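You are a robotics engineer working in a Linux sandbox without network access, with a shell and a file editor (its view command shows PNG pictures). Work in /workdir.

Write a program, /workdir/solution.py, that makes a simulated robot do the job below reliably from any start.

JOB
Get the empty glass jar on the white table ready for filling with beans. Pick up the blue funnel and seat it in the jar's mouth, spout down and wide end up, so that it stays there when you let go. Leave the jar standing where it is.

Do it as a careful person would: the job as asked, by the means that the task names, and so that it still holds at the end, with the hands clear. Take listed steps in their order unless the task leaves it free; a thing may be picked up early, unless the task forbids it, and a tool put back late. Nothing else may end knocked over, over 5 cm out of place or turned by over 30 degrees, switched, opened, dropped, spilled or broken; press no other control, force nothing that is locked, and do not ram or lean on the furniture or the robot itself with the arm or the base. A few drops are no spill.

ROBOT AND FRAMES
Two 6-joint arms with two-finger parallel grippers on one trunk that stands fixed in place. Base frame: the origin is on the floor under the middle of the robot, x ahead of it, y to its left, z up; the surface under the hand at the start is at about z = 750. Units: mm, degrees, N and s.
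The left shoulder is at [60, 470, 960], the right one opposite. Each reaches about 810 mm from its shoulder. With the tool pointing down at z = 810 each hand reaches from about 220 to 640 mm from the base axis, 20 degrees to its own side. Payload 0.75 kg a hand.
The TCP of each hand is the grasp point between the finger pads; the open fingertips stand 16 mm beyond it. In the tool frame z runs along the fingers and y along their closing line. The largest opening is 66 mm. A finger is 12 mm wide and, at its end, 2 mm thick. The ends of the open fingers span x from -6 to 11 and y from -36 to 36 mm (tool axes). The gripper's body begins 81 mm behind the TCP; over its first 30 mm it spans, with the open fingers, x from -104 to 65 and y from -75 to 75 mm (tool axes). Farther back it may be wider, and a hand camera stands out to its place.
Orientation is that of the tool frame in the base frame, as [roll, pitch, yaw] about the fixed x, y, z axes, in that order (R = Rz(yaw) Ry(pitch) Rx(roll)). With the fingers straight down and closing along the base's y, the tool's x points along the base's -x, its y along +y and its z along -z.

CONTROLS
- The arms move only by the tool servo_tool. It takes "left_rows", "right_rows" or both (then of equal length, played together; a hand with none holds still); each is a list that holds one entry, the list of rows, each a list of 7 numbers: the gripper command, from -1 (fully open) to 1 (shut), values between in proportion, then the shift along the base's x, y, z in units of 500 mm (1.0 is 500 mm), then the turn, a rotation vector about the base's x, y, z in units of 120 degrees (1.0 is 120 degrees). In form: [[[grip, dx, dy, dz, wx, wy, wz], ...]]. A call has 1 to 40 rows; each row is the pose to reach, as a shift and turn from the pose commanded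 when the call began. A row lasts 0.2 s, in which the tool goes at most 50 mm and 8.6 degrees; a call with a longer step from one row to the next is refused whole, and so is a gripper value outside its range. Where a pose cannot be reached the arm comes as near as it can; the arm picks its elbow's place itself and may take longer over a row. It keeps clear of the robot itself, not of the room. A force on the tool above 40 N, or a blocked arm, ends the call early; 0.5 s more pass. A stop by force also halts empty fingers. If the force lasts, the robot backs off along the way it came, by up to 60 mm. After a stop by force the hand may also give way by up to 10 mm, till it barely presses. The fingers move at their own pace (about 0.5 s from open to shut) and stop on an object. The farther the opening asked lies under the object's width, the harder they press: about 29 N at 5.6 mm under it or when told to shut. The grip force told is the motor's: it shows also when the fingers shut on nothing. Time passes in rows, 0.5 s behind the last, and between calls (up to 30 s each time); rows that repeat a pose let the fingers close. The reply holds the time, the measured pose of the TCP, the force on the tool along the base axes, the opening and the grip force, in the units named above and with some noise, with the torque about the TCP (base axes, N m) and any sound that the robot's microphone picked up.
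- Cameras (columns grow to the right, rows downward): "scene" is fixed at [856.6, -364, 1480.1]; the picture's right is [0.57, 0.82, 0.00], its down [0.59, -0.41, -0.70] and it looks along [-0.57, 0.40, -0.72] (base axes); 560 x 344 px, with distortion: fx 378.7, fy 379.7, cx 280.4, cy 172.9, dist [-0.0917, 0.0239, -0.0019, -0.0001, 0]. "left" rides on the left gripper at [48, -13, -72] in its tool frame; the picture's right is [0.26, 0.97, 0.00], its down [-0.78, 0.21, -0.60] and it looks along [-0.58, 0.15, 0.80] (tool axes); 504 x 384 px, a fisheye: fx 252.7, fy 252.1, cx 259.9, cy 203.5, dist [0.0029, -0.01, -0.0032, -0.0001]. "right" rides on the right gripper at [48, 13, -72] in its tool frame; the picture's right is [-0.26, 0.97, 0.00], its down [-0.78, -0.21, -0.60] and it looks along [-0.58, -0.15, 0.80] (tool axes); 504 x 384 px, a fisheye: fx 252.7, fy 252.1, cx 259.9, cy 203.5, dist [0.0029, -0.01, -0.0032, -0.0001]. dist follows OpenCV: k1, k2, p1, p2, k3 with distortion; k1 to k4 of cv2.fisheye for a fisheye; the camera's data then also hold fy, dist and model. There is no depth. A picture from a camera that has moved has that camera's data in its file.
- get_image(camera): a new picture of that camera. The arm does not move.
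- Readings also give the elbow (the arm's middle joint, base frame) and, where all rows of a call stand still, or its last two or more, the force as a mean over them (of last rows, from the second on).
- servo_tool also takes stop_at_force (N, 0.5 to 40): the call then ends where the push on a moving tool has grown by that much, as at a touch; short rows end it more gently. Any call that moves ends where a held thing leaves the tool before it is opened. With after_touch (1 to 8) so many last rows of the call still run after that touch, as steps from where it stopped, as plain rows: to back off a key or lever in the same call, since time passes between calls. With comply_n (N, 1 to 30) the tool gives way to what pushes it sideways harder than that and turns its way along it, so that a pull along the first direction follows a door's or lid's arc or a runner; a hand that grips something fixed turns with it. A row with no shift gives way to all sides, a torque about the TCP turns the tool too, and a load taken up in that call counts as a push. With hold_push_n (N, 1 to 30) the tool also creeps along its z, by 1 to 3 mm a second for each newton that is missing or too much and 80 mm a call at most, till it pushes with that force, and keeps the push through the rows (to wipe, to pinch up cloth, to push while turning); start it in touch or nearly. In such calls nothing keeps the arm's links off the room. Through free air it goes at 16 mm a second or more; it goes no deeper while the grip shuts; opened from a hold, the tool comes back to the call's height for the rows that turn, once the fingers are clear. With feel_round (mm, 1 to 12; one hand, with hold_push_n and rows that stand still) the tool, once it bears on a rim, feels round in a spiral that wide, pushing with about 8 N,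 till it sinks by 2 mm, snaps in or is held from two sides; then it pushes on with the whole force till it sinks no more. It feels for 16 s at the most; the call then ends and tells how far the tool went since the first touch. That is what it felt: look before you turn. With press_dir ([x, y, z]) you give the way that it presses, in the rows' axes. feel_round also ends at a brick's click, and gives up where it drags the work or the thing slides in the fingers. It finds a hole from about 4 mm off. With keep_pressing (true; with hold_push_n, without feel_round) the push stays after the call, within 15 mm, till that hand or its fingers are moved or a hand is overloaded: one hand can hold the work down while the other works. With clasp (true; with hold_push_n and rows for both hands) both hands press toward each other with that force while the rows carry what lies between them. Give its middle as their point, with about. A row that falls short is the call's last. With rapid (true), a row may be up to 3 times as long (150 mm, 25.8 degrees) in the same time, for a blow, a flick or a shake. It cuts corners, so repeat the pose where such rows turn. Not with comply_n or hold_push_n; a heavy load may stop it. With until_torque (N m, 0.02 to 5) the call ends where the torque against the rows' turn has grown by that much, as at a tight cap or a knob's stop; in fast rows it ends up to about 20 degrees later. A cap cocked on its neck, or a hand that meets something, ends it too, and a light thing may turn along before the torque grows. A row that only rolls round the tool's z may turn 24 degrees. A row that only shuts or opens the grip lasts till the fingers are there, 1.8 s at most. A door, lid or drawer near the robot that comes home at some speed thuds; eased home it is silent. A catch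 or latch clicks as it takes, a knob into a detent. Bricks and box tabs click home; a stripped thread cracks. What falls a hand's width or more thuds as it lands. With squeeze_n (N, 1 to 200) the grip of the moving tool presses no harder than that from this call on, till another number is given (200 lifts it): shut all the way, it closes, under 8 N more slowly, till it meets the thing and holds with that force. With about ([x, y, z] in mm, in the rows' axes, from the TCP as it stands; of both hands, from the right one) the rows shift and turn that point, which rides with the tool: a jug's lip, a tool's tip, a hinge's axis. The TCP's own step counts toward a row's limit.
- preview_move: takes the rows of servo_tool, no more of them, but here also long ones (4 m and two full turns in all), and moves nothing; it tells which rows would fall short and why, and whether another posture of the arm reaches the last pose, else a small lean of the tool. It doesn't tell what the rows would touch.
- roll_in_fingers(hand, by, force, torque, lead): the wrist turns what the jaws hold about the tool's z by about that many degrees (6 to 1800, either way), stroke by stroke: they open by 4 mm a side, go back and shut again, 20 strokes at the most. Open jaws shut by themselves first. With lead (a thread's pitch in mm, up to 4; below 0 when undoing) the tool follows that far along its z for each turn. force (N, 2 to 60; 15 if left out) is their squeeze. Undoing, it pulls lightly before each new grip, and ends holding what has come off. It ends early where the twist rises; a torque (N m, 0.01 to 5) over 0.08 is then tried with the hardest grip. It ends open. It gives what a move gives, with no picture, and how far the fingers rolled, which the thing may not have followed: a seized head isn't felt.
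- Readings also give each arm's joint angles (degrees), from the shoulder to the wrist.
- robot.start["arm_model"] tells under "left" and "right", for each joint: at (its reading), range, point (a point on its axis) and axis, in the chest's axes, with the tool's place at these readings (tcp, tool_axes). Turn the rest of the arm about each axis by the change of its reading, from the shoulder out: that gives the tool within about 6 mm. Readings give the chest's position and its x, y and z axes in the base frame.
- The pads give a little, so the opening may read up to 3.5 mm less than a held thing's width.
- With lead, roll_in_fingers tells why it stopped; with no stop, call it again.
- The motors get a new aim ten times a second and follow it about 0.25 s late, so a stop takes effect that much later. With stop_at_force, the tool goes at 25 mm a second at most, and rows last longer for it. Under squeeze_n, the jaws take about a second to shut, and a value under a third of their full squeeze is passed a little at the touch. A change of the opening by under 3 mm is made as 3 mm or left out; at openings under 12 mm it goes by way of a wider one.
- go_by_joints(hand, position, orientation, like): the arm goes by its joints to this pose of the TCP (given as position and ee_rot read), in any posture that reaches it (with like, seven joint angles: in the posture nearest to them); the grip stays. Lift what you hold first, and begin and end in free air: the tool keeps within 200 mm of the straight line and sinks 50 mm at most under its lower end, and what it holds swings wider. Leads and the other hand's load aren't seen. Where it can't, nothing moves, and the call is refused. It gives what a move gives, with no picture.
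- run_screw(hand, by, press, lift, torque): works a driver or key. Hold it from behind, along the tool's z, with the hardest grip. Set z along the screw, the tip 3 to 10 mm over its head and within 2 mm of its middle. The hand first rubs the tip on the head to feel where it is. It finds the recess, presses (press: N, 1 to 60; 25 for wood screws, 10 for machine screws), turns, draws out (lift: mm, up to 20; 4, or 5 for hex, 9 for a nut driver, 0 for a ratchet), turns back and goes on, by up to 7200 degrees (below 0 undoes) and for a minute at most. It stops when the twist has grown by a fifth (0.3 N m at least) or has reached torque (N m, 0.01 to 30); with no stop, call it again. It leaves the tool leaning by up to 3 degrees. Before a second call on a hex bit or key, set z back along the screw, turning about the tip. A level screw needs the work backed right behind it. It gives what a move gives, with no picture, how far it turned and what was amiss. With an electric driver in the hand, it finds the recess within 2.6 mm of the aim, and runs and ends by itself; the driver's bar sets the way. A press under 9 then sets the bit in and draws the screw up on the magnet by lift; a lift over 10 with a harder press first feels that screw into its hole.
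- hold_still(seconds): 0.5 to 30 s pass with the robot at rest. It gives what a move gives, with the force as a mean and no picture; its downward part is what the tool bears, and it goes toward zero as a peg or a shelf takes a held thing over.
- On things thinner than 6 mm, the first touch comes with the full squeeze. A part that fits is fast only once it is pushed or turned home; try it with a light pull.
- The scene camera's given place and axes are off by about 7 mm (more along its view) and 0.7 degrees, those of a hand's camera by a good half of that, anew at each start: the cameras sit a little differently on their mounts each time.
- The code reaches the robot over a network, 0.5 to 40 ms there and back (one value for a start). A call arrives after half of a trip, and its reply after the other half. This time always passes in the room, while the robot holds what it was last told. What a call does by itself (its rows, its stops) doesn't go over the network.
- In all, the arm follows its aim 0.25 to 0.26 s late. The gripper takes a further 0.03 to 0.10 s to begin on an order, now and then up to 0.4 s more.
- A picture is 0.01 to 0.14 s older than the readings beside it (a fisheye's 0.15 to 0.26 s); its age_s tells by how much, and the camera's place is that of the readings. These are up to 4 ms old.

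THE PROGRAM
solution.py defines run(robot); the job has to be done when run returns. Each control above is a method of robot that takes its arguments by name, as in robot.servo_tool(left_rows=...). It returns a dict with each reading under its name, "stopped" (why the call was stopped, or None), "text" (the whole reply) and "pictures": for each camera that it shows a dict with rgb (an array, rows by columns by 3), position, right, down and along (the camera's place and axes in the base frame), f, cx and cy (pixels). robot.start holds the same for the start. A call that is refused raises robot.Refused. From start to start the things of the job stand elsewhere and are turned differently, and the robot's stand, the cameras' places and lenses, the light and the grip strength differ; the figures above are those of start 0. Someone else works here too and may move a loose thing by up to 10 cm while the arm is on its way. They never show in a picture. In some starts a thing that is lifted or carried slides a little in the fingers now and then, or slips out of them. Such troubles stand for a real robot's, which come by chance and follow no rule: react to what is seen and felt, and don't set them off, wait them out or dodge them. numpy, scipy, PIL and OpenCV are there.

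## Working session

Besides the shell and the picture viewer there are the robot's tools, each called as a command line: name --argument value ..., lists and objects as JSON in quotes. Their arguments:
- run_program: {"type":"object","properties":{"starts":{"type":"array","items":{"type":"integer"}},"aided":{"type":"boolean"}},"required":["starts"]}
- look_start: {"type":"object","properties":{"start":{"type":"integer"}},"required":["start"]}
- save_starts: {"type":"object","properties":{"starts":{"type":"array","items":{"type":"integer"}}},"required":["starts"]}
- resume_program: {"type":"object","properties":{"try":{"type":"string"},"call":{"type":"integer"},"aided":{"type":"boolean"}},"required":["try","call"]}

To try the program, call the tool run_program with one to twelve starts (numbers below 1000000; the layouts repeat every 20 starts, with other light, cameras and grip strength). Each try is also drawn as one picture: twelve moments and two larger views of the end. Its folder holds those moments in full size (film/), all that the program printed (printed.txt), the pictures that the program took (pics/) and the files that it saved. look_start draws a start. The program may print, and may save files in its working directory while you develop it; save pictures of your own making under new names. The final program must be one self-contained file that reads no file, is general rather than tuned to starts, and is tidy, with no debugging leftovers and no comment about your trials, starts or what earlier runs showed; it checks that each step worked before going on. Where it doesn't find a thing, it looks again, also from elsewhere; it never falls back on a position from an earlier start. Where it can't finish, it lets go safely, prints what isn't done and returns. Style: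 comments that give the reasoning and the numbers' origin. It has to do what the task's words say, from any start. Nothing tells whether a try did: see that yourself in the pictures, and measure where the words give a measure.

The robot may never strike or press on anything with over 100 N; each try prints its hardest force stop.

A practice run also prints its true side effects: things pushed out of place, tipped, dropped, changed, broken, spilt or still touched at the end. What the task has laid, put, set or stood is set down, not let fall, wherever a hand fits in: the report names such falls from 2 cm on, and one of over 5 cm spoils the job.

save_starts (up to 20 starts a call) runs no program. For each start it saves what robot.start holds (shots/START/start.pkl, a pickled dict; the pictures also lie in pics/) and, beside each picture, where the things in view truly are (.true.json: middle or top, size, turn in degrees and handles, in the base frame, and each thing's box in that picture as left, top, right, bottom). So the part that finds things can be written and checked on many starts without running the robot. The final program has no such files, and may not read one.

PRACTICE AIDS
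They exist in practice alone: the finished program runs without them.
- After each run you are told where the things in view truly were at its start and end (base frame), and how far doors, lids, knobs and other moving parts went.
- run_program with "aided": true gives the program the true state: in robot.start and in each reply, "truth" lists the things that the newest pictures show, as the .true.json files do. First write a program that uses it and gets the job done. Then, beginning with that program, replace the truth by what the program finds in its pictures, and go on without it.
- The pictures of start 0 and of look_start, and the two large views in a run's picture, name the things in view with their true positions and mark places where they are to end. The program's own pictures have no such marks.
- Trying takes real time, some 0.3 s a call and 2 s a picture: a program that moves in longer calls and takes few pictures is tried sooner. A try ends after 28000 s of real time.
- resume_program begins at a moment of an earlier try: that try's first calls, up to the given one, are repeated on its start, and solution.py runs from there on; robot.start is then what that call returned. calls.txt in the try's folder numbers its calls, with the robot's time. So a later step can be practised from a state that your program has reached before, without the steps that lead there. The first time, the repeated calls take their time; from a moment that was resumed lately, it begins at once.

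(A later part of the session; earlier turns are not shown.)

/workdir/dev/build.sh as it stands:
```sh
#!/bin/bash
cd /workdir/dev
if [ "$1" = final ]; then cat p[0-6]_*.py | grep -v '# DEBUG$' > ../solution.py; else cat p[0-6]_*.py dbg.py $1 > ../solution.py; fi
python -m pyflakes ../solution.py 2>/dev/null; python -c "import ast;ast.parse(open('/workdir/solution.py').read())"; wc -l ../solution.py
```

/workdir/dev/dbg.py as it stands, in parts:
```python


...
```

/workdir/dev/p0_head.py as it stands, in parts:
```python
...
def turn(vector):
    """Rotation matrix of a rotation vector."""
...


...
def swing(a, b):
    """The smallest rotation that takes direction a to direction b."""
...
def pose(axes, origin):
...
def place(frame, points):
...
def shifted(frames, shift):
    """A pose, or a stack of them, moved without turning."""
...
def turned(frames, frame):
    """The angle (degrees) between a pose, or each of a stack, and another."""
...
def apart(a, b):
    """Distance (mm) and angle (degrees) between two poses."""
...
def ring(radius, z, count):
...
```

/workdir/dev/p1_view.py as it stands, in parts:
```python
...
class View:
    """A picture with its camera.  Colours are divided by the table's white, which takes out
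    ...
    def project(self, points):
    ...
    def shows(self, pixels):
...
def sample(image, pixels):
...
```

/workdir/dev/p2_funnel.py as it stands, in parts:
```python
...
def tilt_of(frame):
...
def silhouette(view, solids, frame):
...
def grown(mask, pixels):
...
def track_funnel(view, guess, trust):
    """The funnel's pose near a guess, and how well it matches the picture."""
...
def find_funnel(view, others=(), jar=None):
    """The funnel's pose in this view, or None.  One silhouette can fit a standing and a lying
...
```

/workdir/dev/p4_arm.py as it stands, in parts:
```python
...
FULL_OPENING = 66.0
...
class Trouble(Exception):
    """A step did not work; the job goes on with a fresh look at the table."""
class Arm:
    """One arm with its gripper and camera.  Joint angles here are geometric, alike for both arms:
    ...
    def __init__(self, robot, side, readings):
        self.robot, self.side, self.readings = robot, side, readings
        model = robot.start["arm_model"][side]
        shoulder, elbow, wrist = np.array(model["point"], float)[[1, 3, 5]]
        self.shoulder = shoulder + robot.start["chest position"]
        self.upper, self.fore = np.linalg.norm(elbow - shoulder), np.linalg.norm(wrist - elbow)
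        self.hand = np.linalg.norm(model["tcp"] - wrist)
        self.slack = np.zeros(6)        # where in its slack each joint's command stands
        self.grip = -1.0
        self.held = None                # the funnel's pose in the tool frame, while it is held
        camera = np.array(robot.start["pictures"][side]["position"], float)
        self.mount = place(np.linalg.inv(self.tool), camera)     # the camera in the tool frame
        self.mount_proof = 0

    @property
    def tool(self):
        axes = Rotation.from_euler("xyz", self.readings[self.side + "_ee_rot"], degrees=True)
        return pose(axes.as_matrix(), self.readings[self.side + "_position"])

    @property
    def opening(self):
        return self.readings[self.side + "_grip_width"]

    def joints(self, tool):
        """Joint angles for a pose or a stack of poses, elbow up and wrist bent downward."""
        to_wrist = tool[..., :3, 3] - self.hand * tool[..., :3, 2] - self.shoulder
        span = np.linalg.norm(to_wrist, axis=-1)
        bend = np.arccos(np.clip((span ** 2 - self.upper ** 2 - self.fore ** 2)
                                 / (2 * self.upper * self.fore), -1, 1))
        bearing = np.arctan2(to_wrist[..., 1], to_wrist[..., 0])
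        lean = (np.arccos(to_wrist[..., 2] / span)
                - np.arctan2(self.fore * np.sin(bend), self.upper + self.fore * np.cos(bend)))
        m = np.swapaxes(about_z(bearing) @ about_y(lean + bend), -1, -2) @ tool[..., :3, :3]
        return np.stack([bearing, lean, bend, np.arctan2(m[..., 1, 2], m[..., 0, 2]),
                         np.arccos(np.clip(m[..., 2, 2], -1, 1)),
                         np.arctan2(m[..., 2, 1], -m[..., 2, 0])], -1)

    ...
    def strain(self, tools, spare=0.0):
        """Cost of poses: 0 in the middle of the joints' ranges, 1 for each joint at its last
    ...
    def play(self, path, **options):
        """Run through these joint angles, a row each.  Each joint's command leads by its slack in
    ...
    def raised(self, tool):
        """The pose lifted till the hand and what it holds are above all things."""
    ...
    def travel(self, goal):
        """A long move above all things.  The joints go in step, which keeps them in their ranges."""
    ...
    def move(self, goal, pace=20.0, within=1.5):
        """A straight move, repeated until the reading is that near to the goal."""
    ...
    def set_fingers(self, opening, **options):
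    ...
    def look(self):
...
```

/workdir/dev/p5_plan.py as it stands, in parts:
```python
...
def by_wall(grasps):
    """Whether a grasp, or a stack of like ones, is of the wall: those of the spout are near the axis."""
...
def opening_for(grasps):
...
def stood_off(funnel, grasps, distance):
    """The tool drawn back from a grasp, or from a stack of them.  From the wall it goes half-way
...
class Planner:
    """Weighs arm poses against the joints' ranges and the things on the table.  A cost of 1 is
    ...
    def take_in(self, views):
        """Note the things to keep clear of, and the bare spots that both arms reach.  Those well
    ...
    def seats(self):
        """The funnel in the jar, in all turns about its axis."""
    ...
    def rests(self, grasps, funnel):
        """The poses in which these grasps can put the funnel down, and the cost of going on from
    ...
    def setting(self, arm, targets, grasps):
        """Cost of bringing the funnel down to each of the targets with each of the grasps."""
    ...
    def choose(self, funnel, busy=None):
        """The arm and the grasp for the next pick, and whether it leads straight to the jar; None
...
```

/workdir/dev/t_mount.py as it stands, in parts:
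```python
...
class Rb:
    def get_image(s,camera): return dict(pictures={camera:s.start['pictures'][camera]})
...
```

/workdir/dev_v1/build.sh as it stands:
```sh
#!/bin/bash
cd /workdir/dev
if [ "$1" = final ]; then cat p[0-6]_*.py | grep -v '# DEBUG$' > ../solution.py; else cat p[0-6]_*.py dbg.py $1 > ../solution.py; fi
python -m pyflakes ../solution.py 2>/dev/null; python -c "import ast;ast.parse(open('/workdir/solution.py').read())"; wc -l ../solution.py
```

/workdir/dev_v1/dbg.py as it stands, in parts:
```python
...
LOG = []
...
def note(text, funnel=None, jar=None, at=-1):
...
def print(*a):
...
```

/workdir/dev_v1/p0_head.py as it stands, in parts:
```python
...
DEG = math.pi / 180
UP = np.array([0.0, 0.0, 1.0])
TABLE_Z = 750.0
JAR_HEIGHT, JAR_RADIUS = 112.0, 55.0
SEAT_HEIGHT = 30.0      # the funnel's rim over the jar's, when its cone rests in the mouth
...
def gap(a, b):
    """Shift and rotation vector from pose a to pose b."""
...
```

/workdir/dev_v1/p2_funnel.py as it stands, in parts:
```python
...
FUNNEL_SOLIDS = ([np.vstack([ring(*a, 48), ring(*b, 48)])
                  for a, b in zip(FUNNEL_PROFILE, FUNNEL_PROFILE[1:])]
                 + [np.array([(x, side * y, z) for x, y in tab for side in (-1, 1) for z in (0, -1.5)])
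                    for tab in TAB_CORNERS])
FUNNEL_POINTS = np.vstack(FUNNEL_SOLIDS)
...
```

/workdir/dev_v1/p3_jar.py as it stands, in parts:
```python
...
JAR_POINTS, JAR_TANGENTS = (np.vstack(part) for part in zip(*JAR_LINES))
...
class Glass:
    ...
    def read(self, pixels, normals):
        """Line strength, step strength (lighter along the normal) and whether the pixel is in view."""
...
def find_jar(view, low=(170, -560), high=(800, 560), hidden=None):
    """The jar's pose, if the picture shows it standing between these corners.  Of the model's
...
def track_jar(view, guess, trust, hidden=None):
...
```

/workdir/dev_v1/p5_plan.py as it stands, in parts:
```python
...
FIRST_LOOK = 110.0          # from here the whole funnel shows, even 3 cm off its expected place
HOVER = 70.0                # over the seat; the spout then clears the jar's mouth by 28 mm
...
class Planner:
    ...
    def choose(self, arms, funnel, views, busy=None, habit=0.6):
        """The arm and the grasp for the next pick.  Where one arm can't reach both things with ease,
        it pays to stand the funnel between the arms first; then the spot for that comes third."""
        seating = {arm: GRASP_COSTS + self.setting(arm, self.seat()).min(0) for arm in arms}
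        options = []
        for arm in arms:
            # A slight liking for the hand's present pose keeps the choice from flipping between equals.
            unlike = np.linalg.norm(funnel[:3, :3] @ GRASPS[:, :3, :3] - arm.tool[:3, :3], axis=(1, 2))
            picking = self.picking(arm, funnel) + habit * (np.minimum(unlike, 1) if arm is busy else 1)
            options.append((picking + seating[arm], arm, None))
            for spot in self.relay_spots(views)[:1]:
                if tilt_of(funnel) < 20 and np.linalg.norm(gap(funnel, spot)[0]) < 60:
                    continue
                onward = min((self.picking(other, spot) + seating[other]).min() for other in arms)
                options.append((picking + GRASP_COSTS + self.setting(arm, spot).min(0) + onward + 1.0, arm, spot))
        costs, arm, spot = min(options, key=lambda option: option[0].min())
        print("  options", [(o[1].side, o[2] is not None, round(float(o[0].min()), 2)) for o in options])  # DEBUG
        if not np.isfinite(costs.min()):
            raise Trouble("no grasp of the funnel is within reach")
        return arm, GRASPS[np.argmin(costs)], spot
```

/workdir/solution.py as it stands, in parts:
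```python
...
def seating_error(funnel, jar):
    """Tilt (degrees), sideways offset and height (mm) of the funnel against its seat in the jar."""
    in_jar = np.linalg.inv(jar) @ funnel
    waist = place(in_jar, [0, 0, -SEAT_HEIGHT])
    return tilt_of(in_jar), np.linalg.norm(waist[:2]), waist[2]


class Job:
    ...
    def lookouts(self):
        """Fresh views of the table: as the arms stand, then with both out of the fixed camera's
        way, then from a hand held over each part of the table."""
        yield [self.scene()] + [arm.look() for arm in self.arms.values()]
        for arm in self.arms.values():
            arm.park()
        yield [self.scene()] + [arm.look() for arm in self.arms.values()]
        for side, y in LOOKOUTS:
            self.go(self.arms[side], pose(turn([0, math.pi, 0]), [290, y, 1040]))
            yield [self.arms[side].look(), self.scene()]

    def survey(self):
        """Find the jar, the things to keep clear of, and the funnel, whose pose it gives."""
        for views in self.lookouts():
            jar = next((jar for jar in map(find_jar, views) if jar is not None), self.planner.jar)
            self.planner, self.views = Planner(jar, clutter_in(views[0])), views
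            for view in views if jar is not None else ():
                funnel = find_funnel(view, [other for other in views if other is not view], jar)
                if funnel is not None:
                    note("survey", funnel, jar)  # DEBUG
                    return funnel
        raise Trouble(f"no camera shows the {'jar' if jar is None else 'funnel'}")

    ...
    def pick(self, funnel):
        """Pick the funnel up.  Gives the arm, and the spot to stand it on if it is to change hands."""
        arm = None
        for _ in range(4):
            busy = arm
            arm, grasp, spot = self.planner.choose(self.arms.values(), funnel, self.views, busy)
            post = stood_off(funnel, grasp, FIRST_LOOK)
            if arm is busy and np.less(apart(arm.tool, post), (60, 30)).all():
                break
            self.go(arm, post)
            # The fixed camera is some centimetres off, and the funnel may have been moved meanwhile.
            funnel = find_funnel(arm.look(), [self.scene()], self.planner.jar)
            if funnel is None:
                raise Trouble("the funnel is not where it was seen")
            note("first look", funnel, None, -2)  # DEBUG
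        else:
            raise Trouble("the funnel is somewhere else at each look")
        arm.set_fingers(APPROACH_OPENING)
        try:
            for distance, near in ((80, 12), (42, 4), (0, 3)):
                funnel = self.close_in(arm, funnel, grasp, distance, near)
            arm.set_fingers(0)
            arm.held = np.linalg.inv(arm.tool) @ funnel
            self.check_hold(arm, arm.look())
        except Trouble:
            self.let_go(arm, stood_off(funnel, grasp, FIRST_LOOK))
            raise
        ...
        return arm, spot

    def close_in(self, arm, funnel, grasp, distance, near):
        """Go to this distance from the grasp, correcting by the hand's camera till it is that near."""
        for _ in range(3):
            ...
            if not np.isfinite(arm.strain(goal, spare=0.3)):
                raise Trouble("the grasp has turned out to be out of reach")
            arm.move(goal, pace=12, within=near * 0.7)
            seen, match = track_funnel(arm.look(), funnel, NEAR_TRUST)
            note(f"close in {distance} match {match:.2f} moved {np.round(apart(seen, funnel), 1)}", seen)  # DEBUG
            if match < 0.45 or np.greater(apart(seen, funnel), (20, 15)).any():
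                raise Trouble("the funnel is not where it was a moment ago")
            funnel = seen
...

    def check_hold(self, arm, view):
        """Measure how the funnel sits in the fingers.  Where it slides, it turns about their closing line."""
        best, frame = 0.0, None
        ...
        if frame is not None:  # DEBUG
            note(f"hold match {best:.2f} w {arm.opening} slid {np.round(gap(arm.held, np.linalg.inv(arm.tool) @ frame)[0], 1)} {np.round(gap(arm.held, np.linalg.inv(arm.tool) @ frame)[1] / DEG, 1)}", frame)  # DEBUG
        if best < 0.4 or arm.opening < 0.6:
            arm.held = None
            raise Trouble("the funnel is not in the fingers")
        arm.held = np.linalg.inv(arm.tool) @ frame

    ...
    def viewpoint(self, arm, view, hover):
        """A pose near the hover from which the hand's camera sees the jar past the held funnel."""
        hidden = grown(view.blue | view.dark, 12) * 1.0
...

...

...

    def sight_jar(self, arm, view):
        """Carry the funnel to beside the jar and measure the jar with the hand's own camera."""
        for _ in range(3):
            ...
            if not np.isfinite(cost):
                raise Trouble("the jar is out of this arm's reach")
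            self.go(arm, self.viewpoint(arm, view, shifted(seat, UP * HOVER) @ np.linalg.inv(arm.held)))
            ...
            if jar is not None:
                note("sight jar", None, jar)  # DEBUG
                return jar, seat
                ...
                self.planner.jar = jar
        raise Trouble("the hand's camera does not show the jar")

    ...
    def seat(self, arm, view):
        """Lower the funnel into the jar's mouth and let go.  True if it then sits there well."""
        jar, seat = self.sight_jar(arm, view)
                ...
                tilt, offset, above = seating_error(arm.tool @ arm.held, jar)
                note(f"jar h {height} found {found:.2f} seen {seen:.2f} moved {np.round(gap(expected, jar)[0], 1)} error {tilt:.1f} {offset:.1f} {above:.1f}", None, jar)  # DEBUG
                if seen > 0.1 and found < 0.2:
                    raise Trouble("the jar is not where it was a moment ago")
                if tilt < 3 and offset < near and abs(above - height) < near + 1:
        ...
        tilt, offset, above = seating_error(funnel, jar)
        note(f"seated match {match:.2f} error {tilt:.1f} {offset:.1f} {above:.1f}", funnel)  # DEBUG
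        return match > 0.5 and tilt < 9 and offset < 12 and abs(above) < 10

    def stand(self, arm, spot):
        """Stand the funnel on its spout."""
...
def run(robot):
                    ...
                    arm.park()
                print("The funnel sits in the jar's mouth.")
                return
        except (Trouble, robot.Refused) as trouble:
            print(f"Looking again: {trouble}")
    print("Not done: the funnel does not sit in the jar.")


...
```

```bash
cd /workdir/dev; cat > p6_job.py <<'E'


# ------------------------------------------------------------------------------------ the job

# What leaving the expected pose costs in a fit, per mm and per degree (see fit_funnel).
NEAR_TRUST = [0.25, 0.25, 0.25, 0.8, 0.8, 0.5]
HELD_TRUST = [0.3, 0.3, 0.3, 0.4, 0.4, 0.4]
JAR_TRUST = [0.5, 0.5, 0.7, 4, 4, 2]
LOOKOUTS = [("left", 120), ("right", -120), ("left", 400), ("right", -400)]     # (hand, y)
ATTEMPTS = 14       # a fall can cost four: the fall, laying down, changing hands and seating


def seating_error(funnel, jar):
    """Tilt (degrees), sideways offset and height (mm) of the funnel against its seat in the jar."""
    in_jar = np.linalg.inv(jar) @ funnel
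    waist = place(in_jar, [0, 0, -SEAT_HEIGHT])
    return tilt_of(in_jar), np.linalg.norm(waist[:2]), waist[2]


def lowest(funnel):
    return place(funnel, FUNNEL_POINTS)[:, 2].min()


class Job:
    """The fixed camera tells where to go, to 2 or 3 cm.  All finer work is done on what the working
    hand's camera shows, so that the errors of the hand's reading cancel."""

    def __init__(self, robot):
        self.robot = robot
        readings = dict(robot.start)
        self.arms = {side: Arm(robot, side, readings) for side in ("left", "right")}
        self.planner = Planner(list(self.arms.values()))
        self.picked_at = None

    # ---- finding things

    def scene(self):
        picture = self.robot.get_image(camera="scene")["pictures"]["scene"]
        LOG.append(dict(cam="scene", pic=picture))  # DEBUG
        return View(picture)

    def lookouts(self):
        """Fresh views of the table: as the arms stand, then with both out of the fixed camera's
        way, then from a hand held over each part of the table."""
        yield [self.scene()] + [arm.look() for arm in self.arms.values()]
        self.park()
        yield [self.scene()] + [arm.look() for arm in self.arms.values()]
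        for side, y in LOOKOUTS:
            self.go(self.arms[side], pose(turn([0, math.pi, 0]), [290, y, 1040]))
            yield [self.arms[side].look(), self.scene()]

    def survey(self):
        """Find the jar, the things to keep clear of, and the funnel, whose pose it gives."""
        lack = "no camera shows the jar"
        for views in self.lookouts():
            # A jar with the funnel in it is hard to make out; it then counts as it was last seen.
            self.planner.jar = next((jar for jar in map(find_jar, views) if jar is not None), self.planner.jar)
            if self.planner.jar is None:
                continue
            self.planner.take_in(views)
            lack = "no camera shows the funnel where it can be grasped"
            for view in views:
                funnel = find_funnel(view, [other for other in views if other is not view], self.planner.jar)
                if funnel is not None:  # DEBUG
                    note("survey", funnel, self.planner.jar, views.index(view) - len(views))  # DEBUG
                if funnel is not None and self.planner.choose(funnel) is not None:
                    return funnel
        raise Trouble(lack)

    def park(self, but=None):
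        for arm in self.arms.values():
            if arm is not but:
                arm.park()

    def go(self, arm, goal):
        self.park(but=arm)
        arm.travel(goal)
        arm.move(goal, within=6)

    # ---- picking up

    def pick(self, funnel):
        """Pick the funnel up.  Gives the arm, and whether it can go straight on to the jar."""
        arm, grasp, direct, funnel = self.line_up(funnel)
        arm.set_fingers(opening_for(grasp))
        try:
            for distance, near in ((80, 12), (42, 4), (0, 3)):
                funnel = self.close_in(arm, funnel, grasp, distance, near)
            arm.set_fingers(0)
            arm.held = np.linalg.inv(arm.tool) @ funnel
            self.check_hold(arm, arm.look())
        except Trouble:
            self.planner.failed.append(funnel @ grasp)
            self.let_go(arm, funnel, grasp, FIRST_LOOK)
            raise
        self.picked_at = funnel
        arm.move(arm.raised(arm.tool), pace=15, within=10)
        return arm, direct

    def line_up(self, funnel):
        """Bring a hand before the best grasp, as judged from that hand's own view of the funnel,
        which may have been moved while the arm was on its way."""
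        busy = None
        for _ in range(5):
            choice = self.planner.choose(funnel, busy)
            if choice is None:
                raise Trouble("no grasp of the funnel is within reach")
            arm, grasp, _ = choice
            post = stood_off(funnel, grasp, FIRST_LOOK)
            if arm is busy and np.less(apart(arm.tool, post), (60, 30)).all():
                return *choice, funnel
            self.go(arm, post)
            busy, view = arm, arm.look()
            funnel = find_funnel(view, [self.scene()], self.planner.jar)
            if funnel is None:
                raise Trouble("the funnel is not where it was seen")
            middle = self.planner.jar[:2, 3]
            if np.linalg.norm(funnel[:2, 3] - middle) < 220:        # near enough to be in the hand's way
                jar = find_jar(view, middle - 50, middle + 50)
                self.planner.jar = self.planner.jar if jar is None else jar
            note("first look", funnel, None, -2)  # DEBUG
        raise Trouble("the funnel is somewhere else at each look")

    def close_in(self, arm, funnel, grasp, distance, near):
        """Go to this distance from the grasp, correcting by the hand's camera till it is that near."""
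        for _ in range(3):
            goal = stood_off(funnel, grasp, distance)
            if not np.isfinite(arm.strain(goal, spare=0.3)):
                raise Trouble("the grasp has turned out to be out of reach")
            arm.move(goal, pace=12, within=near * 0.7)
            seen, match = track_funnel(arm.look(), funnel, NEAR_TRUST)
            note(f"close in {distance} match {match:.2f} moved {np.round(apart(seen, funnel), 1)}", seen)  # DEBUG
            if match < 0.45 or np.greater(apart(seen, funnel), (20, 15)).any():
                raise Trouble("the funnel is not where it was a moment ago")
            funnel = seen
            if np.less(apart(arm.tool, stood_off(funnel, grasp, distance)), (near, 6)).all():
                break
        return funnel

    @staticmethod
    def check_hold(arm, view):
        """Measure how the funnel sits in the fingers.  Where it slides, it turns about their closing line."""
        best, frame = 0.0, None
        for twist in (0, 12, -12, 25, -25, 40, -40):
            pivot = pose(turn([0, twist * DEG, 0]), UP * 9) @ pose(np.eye(3), -UP * 9)
            seen, match = track_funnel(view, arm.tool @ pivot @ arm.held, HELD_TRUST)
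            if match > best + 0.1:
                best, frame = match, seen
            if best > 0.65:
                break
        if frame is not None:  # DEBUG
            note(f"hold match {best:.2f} w {arm.opening} slid {np.round(gap(arm.held, np.linalg.inv(arm.tool) @ frame)[0], 1)} {np.round(gap(arm.held, np.linalg.inv(arm.tool) @ frame)[1] / DEG, 1)}", frame)  # DEBUG
        if best < 0.4 or arm.opening < 0.6:
            arm.held = None
            raise Trouble("the funnel is not in the fingers")
        arm.held = np.linalg.inv(arm.tool) @ frame

    @staticmethod
    def let_go(arm, funnel, grasp, distance):
        """Open the fingers and draw them back the way that they came."""
        arm.held = None
        arm.set_fingers(opening_for(grasp))
        arm.move(stood_off(funnel, grasp, distance), pace=15, within=8)

    # ---- setting down

    def easiest(self, arm, targets, onward=0):
        """The target for the held funnel that suits the arm best, or None if all are out of reach."""
        costs = self.planner.setting(arm, targets, arm.grasp[None])[:, 0] + onward
        return targets[np.argmin(costs + turned(targets, arm.load) / 500)] if np.isfinite(costs.min()) else None

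    def viewpoint(self, arm, view, hover):
        """A pose near the hover from which the hand's camera sees the jar past the held funnel."""
        hidden = grown(view.blue | view.dark, 12) * 1.0
        points = place(pose(np.eye(3), [*self.planner.jar[:2, 3], TABLE_Z + JAR_HEIGHT]), JAR_POINTS)
        points = np.vstack([points + shift for shift in ring(20, 0, 4)])    # it may stand a little off

        def merit(shift):
            tool = shifted(hover, shift)
            pixels = view.project(place(arm.tool @ np.linalg.inv(tool), points))
            shown = np.mean(view.shows(pixels) & (sample(hidden, pixels) < 0.5))
            return shown - np.linalg.norm(shift) / 500 - 0.2 * arm.strain(tool)

        return shifted(hover, max(np.vstack([ring(r, 0, 16) for r in (5, 35, 65, 95)]), key=merit))

    def sight_jar(self, arm, view):
        """Carry the funnel to beside the jar and measure the jar with the hand's own camera."""
        for _ in range(3):
            seat = self.easiest(arm, self.planner.seats())
            if seat is None:
                raise Trouble("the jar is out of this arm's reach")
            self.go(arm, self.viewpoint(arm, view, shifted(seat, UP * HOVER) @ arm.grasp))
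            view = arm.look()
            self.check_hold(arm, view)
            jar = find_jar(view, seat[:2, 3] - 60, seat[:2, 3] + 60, self.in_the_way(arm, view))
            if jar is not None:
                note("sight jar", None, jar)  # DEBUG
                return jar, seat
            # It may have been moved: look farther around, and with the fixed camera.
            jar = find_jar(view, seat[:2, 3] - 150, seat[:2, 3] + 150, self.in_the_way(arm, view))
            jar = find_jar(self.scene()) if jar is None else jar
            if jar is None:
                arm.park()
                jar = find_jar(self.scene())
                view = arm.look()
            if jar is not None:
                self.planner.jar = jar
        raise Trouble("the hand's camera does not show the jar")

    @staticmethod
    def in_the_way(arm, view):
        return grown(silhouette(view, FUNNEL_SOLIDS, arm.load), 4)

    def seat(self, arm, view):
        """Lower the funnel into the jar's mouth and let go.  True if it then sits there well."""
        jar, seat = self.sight_jar(arm, view)
        self.planner.jar = jar
        for height, near in ((HOVER, 8), (30, 4), (10, 3), (1.5, 2.5)):
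            for _ in range(3):
                lean = swing(UP, jar[:3, 2])
                goal = pose(lean @ seat[:3, :3], place(jar, UP * (SEAT_HEIGHT + height))) @ arm.grasp
                # The hand's reading is askew by as much as the jar seems to lean, and so the jar seems
                # to drift as the hand moves.
                shift = gap(arm.tool, goal)[0]
                drift = lean.T @ shift - shift
                arm.move(shifted(goal, drift), pace=12, within=near * 0.7)
                view = arm.look()
                self.check_hold(arm, view)
                expected = shifted(jar, drift)
                jar, found, seen = track_jar(view, expected, JAR_TRUST, self.in_the_way(arm, view))
                tilt, offset, above = seating_error(arm.load, jar)
                note(f"jar h {height} found {found:.2f} seen {seen:.2f} moved {np.round(gap(expected, jar)[0], 1)} error {tilt:.1f} {offset:.1f} {above:.1f}", None, jar)  # DEBUG
                if seen > 0.1 and found < 0.2:
                    raise Trouble("the jar is not where it was a moment ago")
                if tilt < 3 and offset < near and abs(above - height) < near + 1:
                    break
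        funnel = arm.load
        self.let_go(arm, funnel, arm.grasp, 60)
        funnel, match = track_funnel(arm.look(), funnel, HELD_TRUST)
        tilt, offset, above = seating_error(funnel, jar)
        note(f"seated match {match:.2f} error {tilt:.1f} {offset:.1f} {above:.1f}", funnel)  # DEBUG
        return match > 0.5 and tilt < 9 and offset < 12 and abs(above) < 10

    def put_down(self, arm):
        """Stand the funnel on its spout, or lay it on its side if it is held by the spout.  The
        force reading is too rough to tell the touch; it shows as the funnel riding up in the
        fingers, or as the hand staying behind its aim."""
        target = self.easiest(arm, *self.planner.rests(arm.grasp, self.picked_at))
        if target is None:
            raise Trouble("no bare spot is within this arm's reach")
        self.go(arm, shifted(target, UP * 40) @ arm.grasp)
        self.check_hold(arm, arm.look())
        arm.move(shifted(target, UP * 18) @ arm.grasp, pace=10, within=3)
        self.check_hold(arm, arm.look())
        free, aim = arm.held, arm.tool
        for _ in range(12):
            aim = shifted(aim, -UP * 3)
            arm.play([arm.joints(aim)])
            self.check_hold(arm, arm.look())
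            rise, behind = lowest(arm.load) - lowest(arm.tool @ free), arm.tool[2, 3] - aim[2, 3]
            print(f"   put: lowest {lowest(arm.tool @ free):.1f} rise {rise:.1f} behind {behind:.1f}")  # DEBUG
            if rise + max(behind, 0) / 3 > 2.2:
                break
        self.let_go(arm, arm.load, arm.grasp, FIRST_LOOK)

    # ---- the whole

    def holder(self):
        return next((arm for arm in self.arms.values() if arm.held is not None), None)

    def attempt(self):
        """Go on from how things stand.  True once the funnel sits in the jar and the hands are clear."""
        arm, direct = self.holder(), True
        if arm is None:
            for hand in self.arms.values():
                if hand.grip > -1:
                    hand.move(hand.raised(hand.tool), within=10)
                    hand.set_fingers(FULL_OPENING)
            arm, direct = self.pick(self.survey())
        else:
            arm.move(arm.raised(arm.tool), pace=15, within=10)
        view = arm.look()
        self.check_hold(arm, view)
        if not (direct and by_wall(arm.grasp)) or self.easiest(arm, self.planner.seats()) is None:
            self.put_down(arm)
            return False
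        if not self.seat(arm, view):
            raise Trouble("the funnel does not sit well")
        self.park()
        funnel = find_funnel(self.scene(), jar=self.planner.jar)
        if funnel is not None:  # DEBUG
            note("last look", funnel, self.planner.jar)  # DEBUG
        if funnel is not None and apart(funnel, self.planner.seats()[0])[0] > 80:
            raise Trouble("the funnel has not stayed in the jar")
        return True

    def withdraw(self):
        """Put the funnel down if it is still held, and take the hands out of the way."""
        if self.holder() is not None:
            self.put_down(self.holder())
        self.park()


def run(robot):
    job = Job(robot)
    for _ in range(ATTEMPTS):
        try:
            if job.attempt():
                print("The funnel sits in the jar's mouth.")
                return
        except (Trouble, robot.Refused) as trouble:
            print(f"Looking again: {trouble}")
    try:
        job.withdraw()
    except (Trouble, robot.Refused) as trouble:
        print(f"Could not withdraw: {trouble}")
    print("Not done: the funnel does not sit in the jar.")
E
python - <<'E'
s=open('/workdir/dev/p4_arm.py').read()
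s=s.replace('''    def joints(self, tool):''','''    @property
    def load(self):
        """The held funnel's pose."""
        return self.tool @ self.held

    @property
    def grasp(self):
        """The tool's pose in the held funnel's frame."""
        return np.linalg.inv(self.held)

    def joints(self, tool):''')
open('/workdir/dev/p4_arm.py','w').write(s)
E
for i in 11 12 13 14 15; do echo == $i; grep -n -E "Dropped|Not done|sits" ../runs/008_start$i/printed.txt; done; ls ../runs/008_start11; head -30 ../runs/008_start11/calls.txt
```

```text
== 11
1:Dropped from [280. -20.] to [340.0, -20.0, 777.0] tilt 61 yaw -108.0
2:Dropped from [460.  40.] to [361.0, 28.0, 777.0] tilt 61 yaw -73.0
4:Dropped from [460.  80.] to [318.0, 52.0, 777.0] tilt 61 yaw -78.0
10:Dropped from [400.  80.] to [216.0, 68.0, 786.0] tilt 180 yaw -100.0
17:Not done: the funnel does not sit in the jar.
== 12
2:Dropped from [ 340. -140.] to [510.0, 43.0, 777.0] tilt 61 yaw -12.0
3:Dropped from [280. 240.] to [377.0, -77.0, 777.0] tilt 61 yaw 121.0
5:Dropped from [ 300. -180.] to [302.0, -228.0, 777.0] tilt 61 yaw 180.0
6:Dropped from [ 320. -240.] to [330.0, -288.0, 777.0] tilt 61 yaw 162.0
7:Dropped from [520. 200.] to [366.0, -75.0, 777.0] tilt 61 yaw 137.0
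8:The funnel sits in the jar's mouth.
== 13
1:Dropped from [340. 140.] to [286.0, 148.0, 777.0] tilt 61 yaw -89.0
2:Dropped from [360. 160.] to [344.0, 32.0, 805.0] tilt 135 yaw 30.0
17:Not done: the funnel does not sit in the jar.
== 14
1:Dropped from [320. 100.] to [362.0, 104.0, 777.0] tilt 61 yaw 122.0
2:Dropped from [400. 100.] to [538.0, 19.0, 777.0] tilt 61 yaw 144.0
3:Dropped from [320.  80.] to [367.0, 111.0, 777.0] tilt 61 yaw 140.0
4:Dropped from [320. 140.] to [446.0, 5.0, 777.0] tilt 61 yaw 127.0
5:Dropped from [300.  40.] to [217.0, 12.0, 776.0] tilt 64 yaw 84.0
14:Not done: the funnel does not sit in the jar.
== 15
1:Dropped from [440.  40.] to [276.0, 83.0, 777.0] tilt 61 yaw -130.0
3:Dropped from [360.  40.] to [396.0, 129.0, 777.0] tilt 61 yaw -51.0
4:Dropped from [300. 120.] to [334.0, 86.0, 777.0] tilt 61 yaw -169.0
5:Dropped from [380. 160.] to [443.0, -7.0, 786.0] tilt 180 yaw -119.0
16:Not done: the funnel does not sit in the jar.
calls.txt
debug.txt
film
film.png
log.pkl
pics
printed.txt
solution.py
1 0.0 s get_image
2 0.1 s get_image
3 0.2 s get_image
4 7.9 s servo_tool
5 12.4 s servo_tool
6 13.3 s servo_tool
7 14.2 s servo_tool
8 14.3 s get_image
9 14.3 s get_image
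10 16.7 s servo_tool
11 18.2 s servo_tool
12 18.2 s get_image
13 19.8 s servo_tool
14 19.8 s get_image
15 21.4 s servo_tool
16 21.4 s get_image
17 22.8 s servo_tool
18 22.9 s get_image
19 25.5 s servo_tool
20 25.5 s get_image
21 26.6 s servo_tool
22 29.1 s servo_tool
23 30.4 s servo_tool
24 32.9 s hold_still
25 32.9 s get_image
26 34.2 s servo_tool
27 34.3 s get_image
28 34.3 s get_image
29 34.4 s get_image
30 41.5 s servo_tool
```

```bash
cd /workdir/dev; for i in 11 13 14 15; do grep hold_still ../runs/008_start$i/calls.txt | tail -1; done
python - <<'E'
import pickle,numpy as np
d=pickle.load(open('/workdir/shots/11/start.pkl','rb'))
m={s:{k:np.array(d['arm_model'][s][k]).tolist() for k in('point','tcp')} for s in('left','right')}
open('/workdir/dev/x_resume.py','w').write(f'''

_run2 = run
def run(robot):
    s = dict(robot.start)
    print("Keys", [k for k in ("arm_model", "pictures", "chest position") if k in s], list(s.get("pictures") or []))
    s.setdefault("arm_model", {m})
    s["pictures"] = {{c: robot.get_image(camera=c)["pictures"][c] for c in ("left", "right")}}
    s.update({{k: v for k, v in robot.servo_tool(left_rows=[[[-1,0,0,0,0,0,0]]*3], right_rows=[[[-1,0,0,0,0,0,0]]*3]).items() if k != "pictures"}})
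    robot.start = s
    _run2(robot)
''')
E
./build.sh x_resume.py
```

```text
157 224.7 s hold_still
50 68.8 s hold_still
275 316.1 s hold_still
152 187.6 s hold_still
1280 ../solution.py
```

resume_program --try "008_start15" --call 152

```text
start 15: the program ran to its end; ended at 374 s after 139 calls; force stops 0; side effects: none; picture: runs/009_start15/film.png
truly, at the start (base frame, mm): funnel middle [275.0, 33.0, 786.0], turned -154.0 degrees; glass jar middle [273.0, -184.0, 806.0], turned -126.0 degrees; bowl middle [470.0, -185.0, 779.0], turned -90.0 degrees; glass stopper middle [552.0, -463.0, 772.0], turned -90.0 degrees
truly, at the end (base frame, mm): funnel middle [269.0, -185.0, 855.0], turned 9.0 degrees; jar top [273.0, -184.0, 756.0], turned -126.0 degrees; sponge middle [365.0, 516.0, 766.0]; bowl middle [525.0, 515.0, 779.0], turned -90.0 degrees; glass stopper middle [552.0, -463.0, 772.0], turned -90.0 degrees; glass jar middle [273.0, -184.0, 806.0], turned -126.0 degrees; bowl middle [470.0, -185.0, 779.0], turned -90.0 degrees; flour scoop middle [242.0, -795.0, 771.0], turned -10.0 degrees
Keys ['arm_model', 'pictures', 'chest position'] []
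Looking again: the jar is out of this arm's reach
The funnel sits in the jar's mouth.
```

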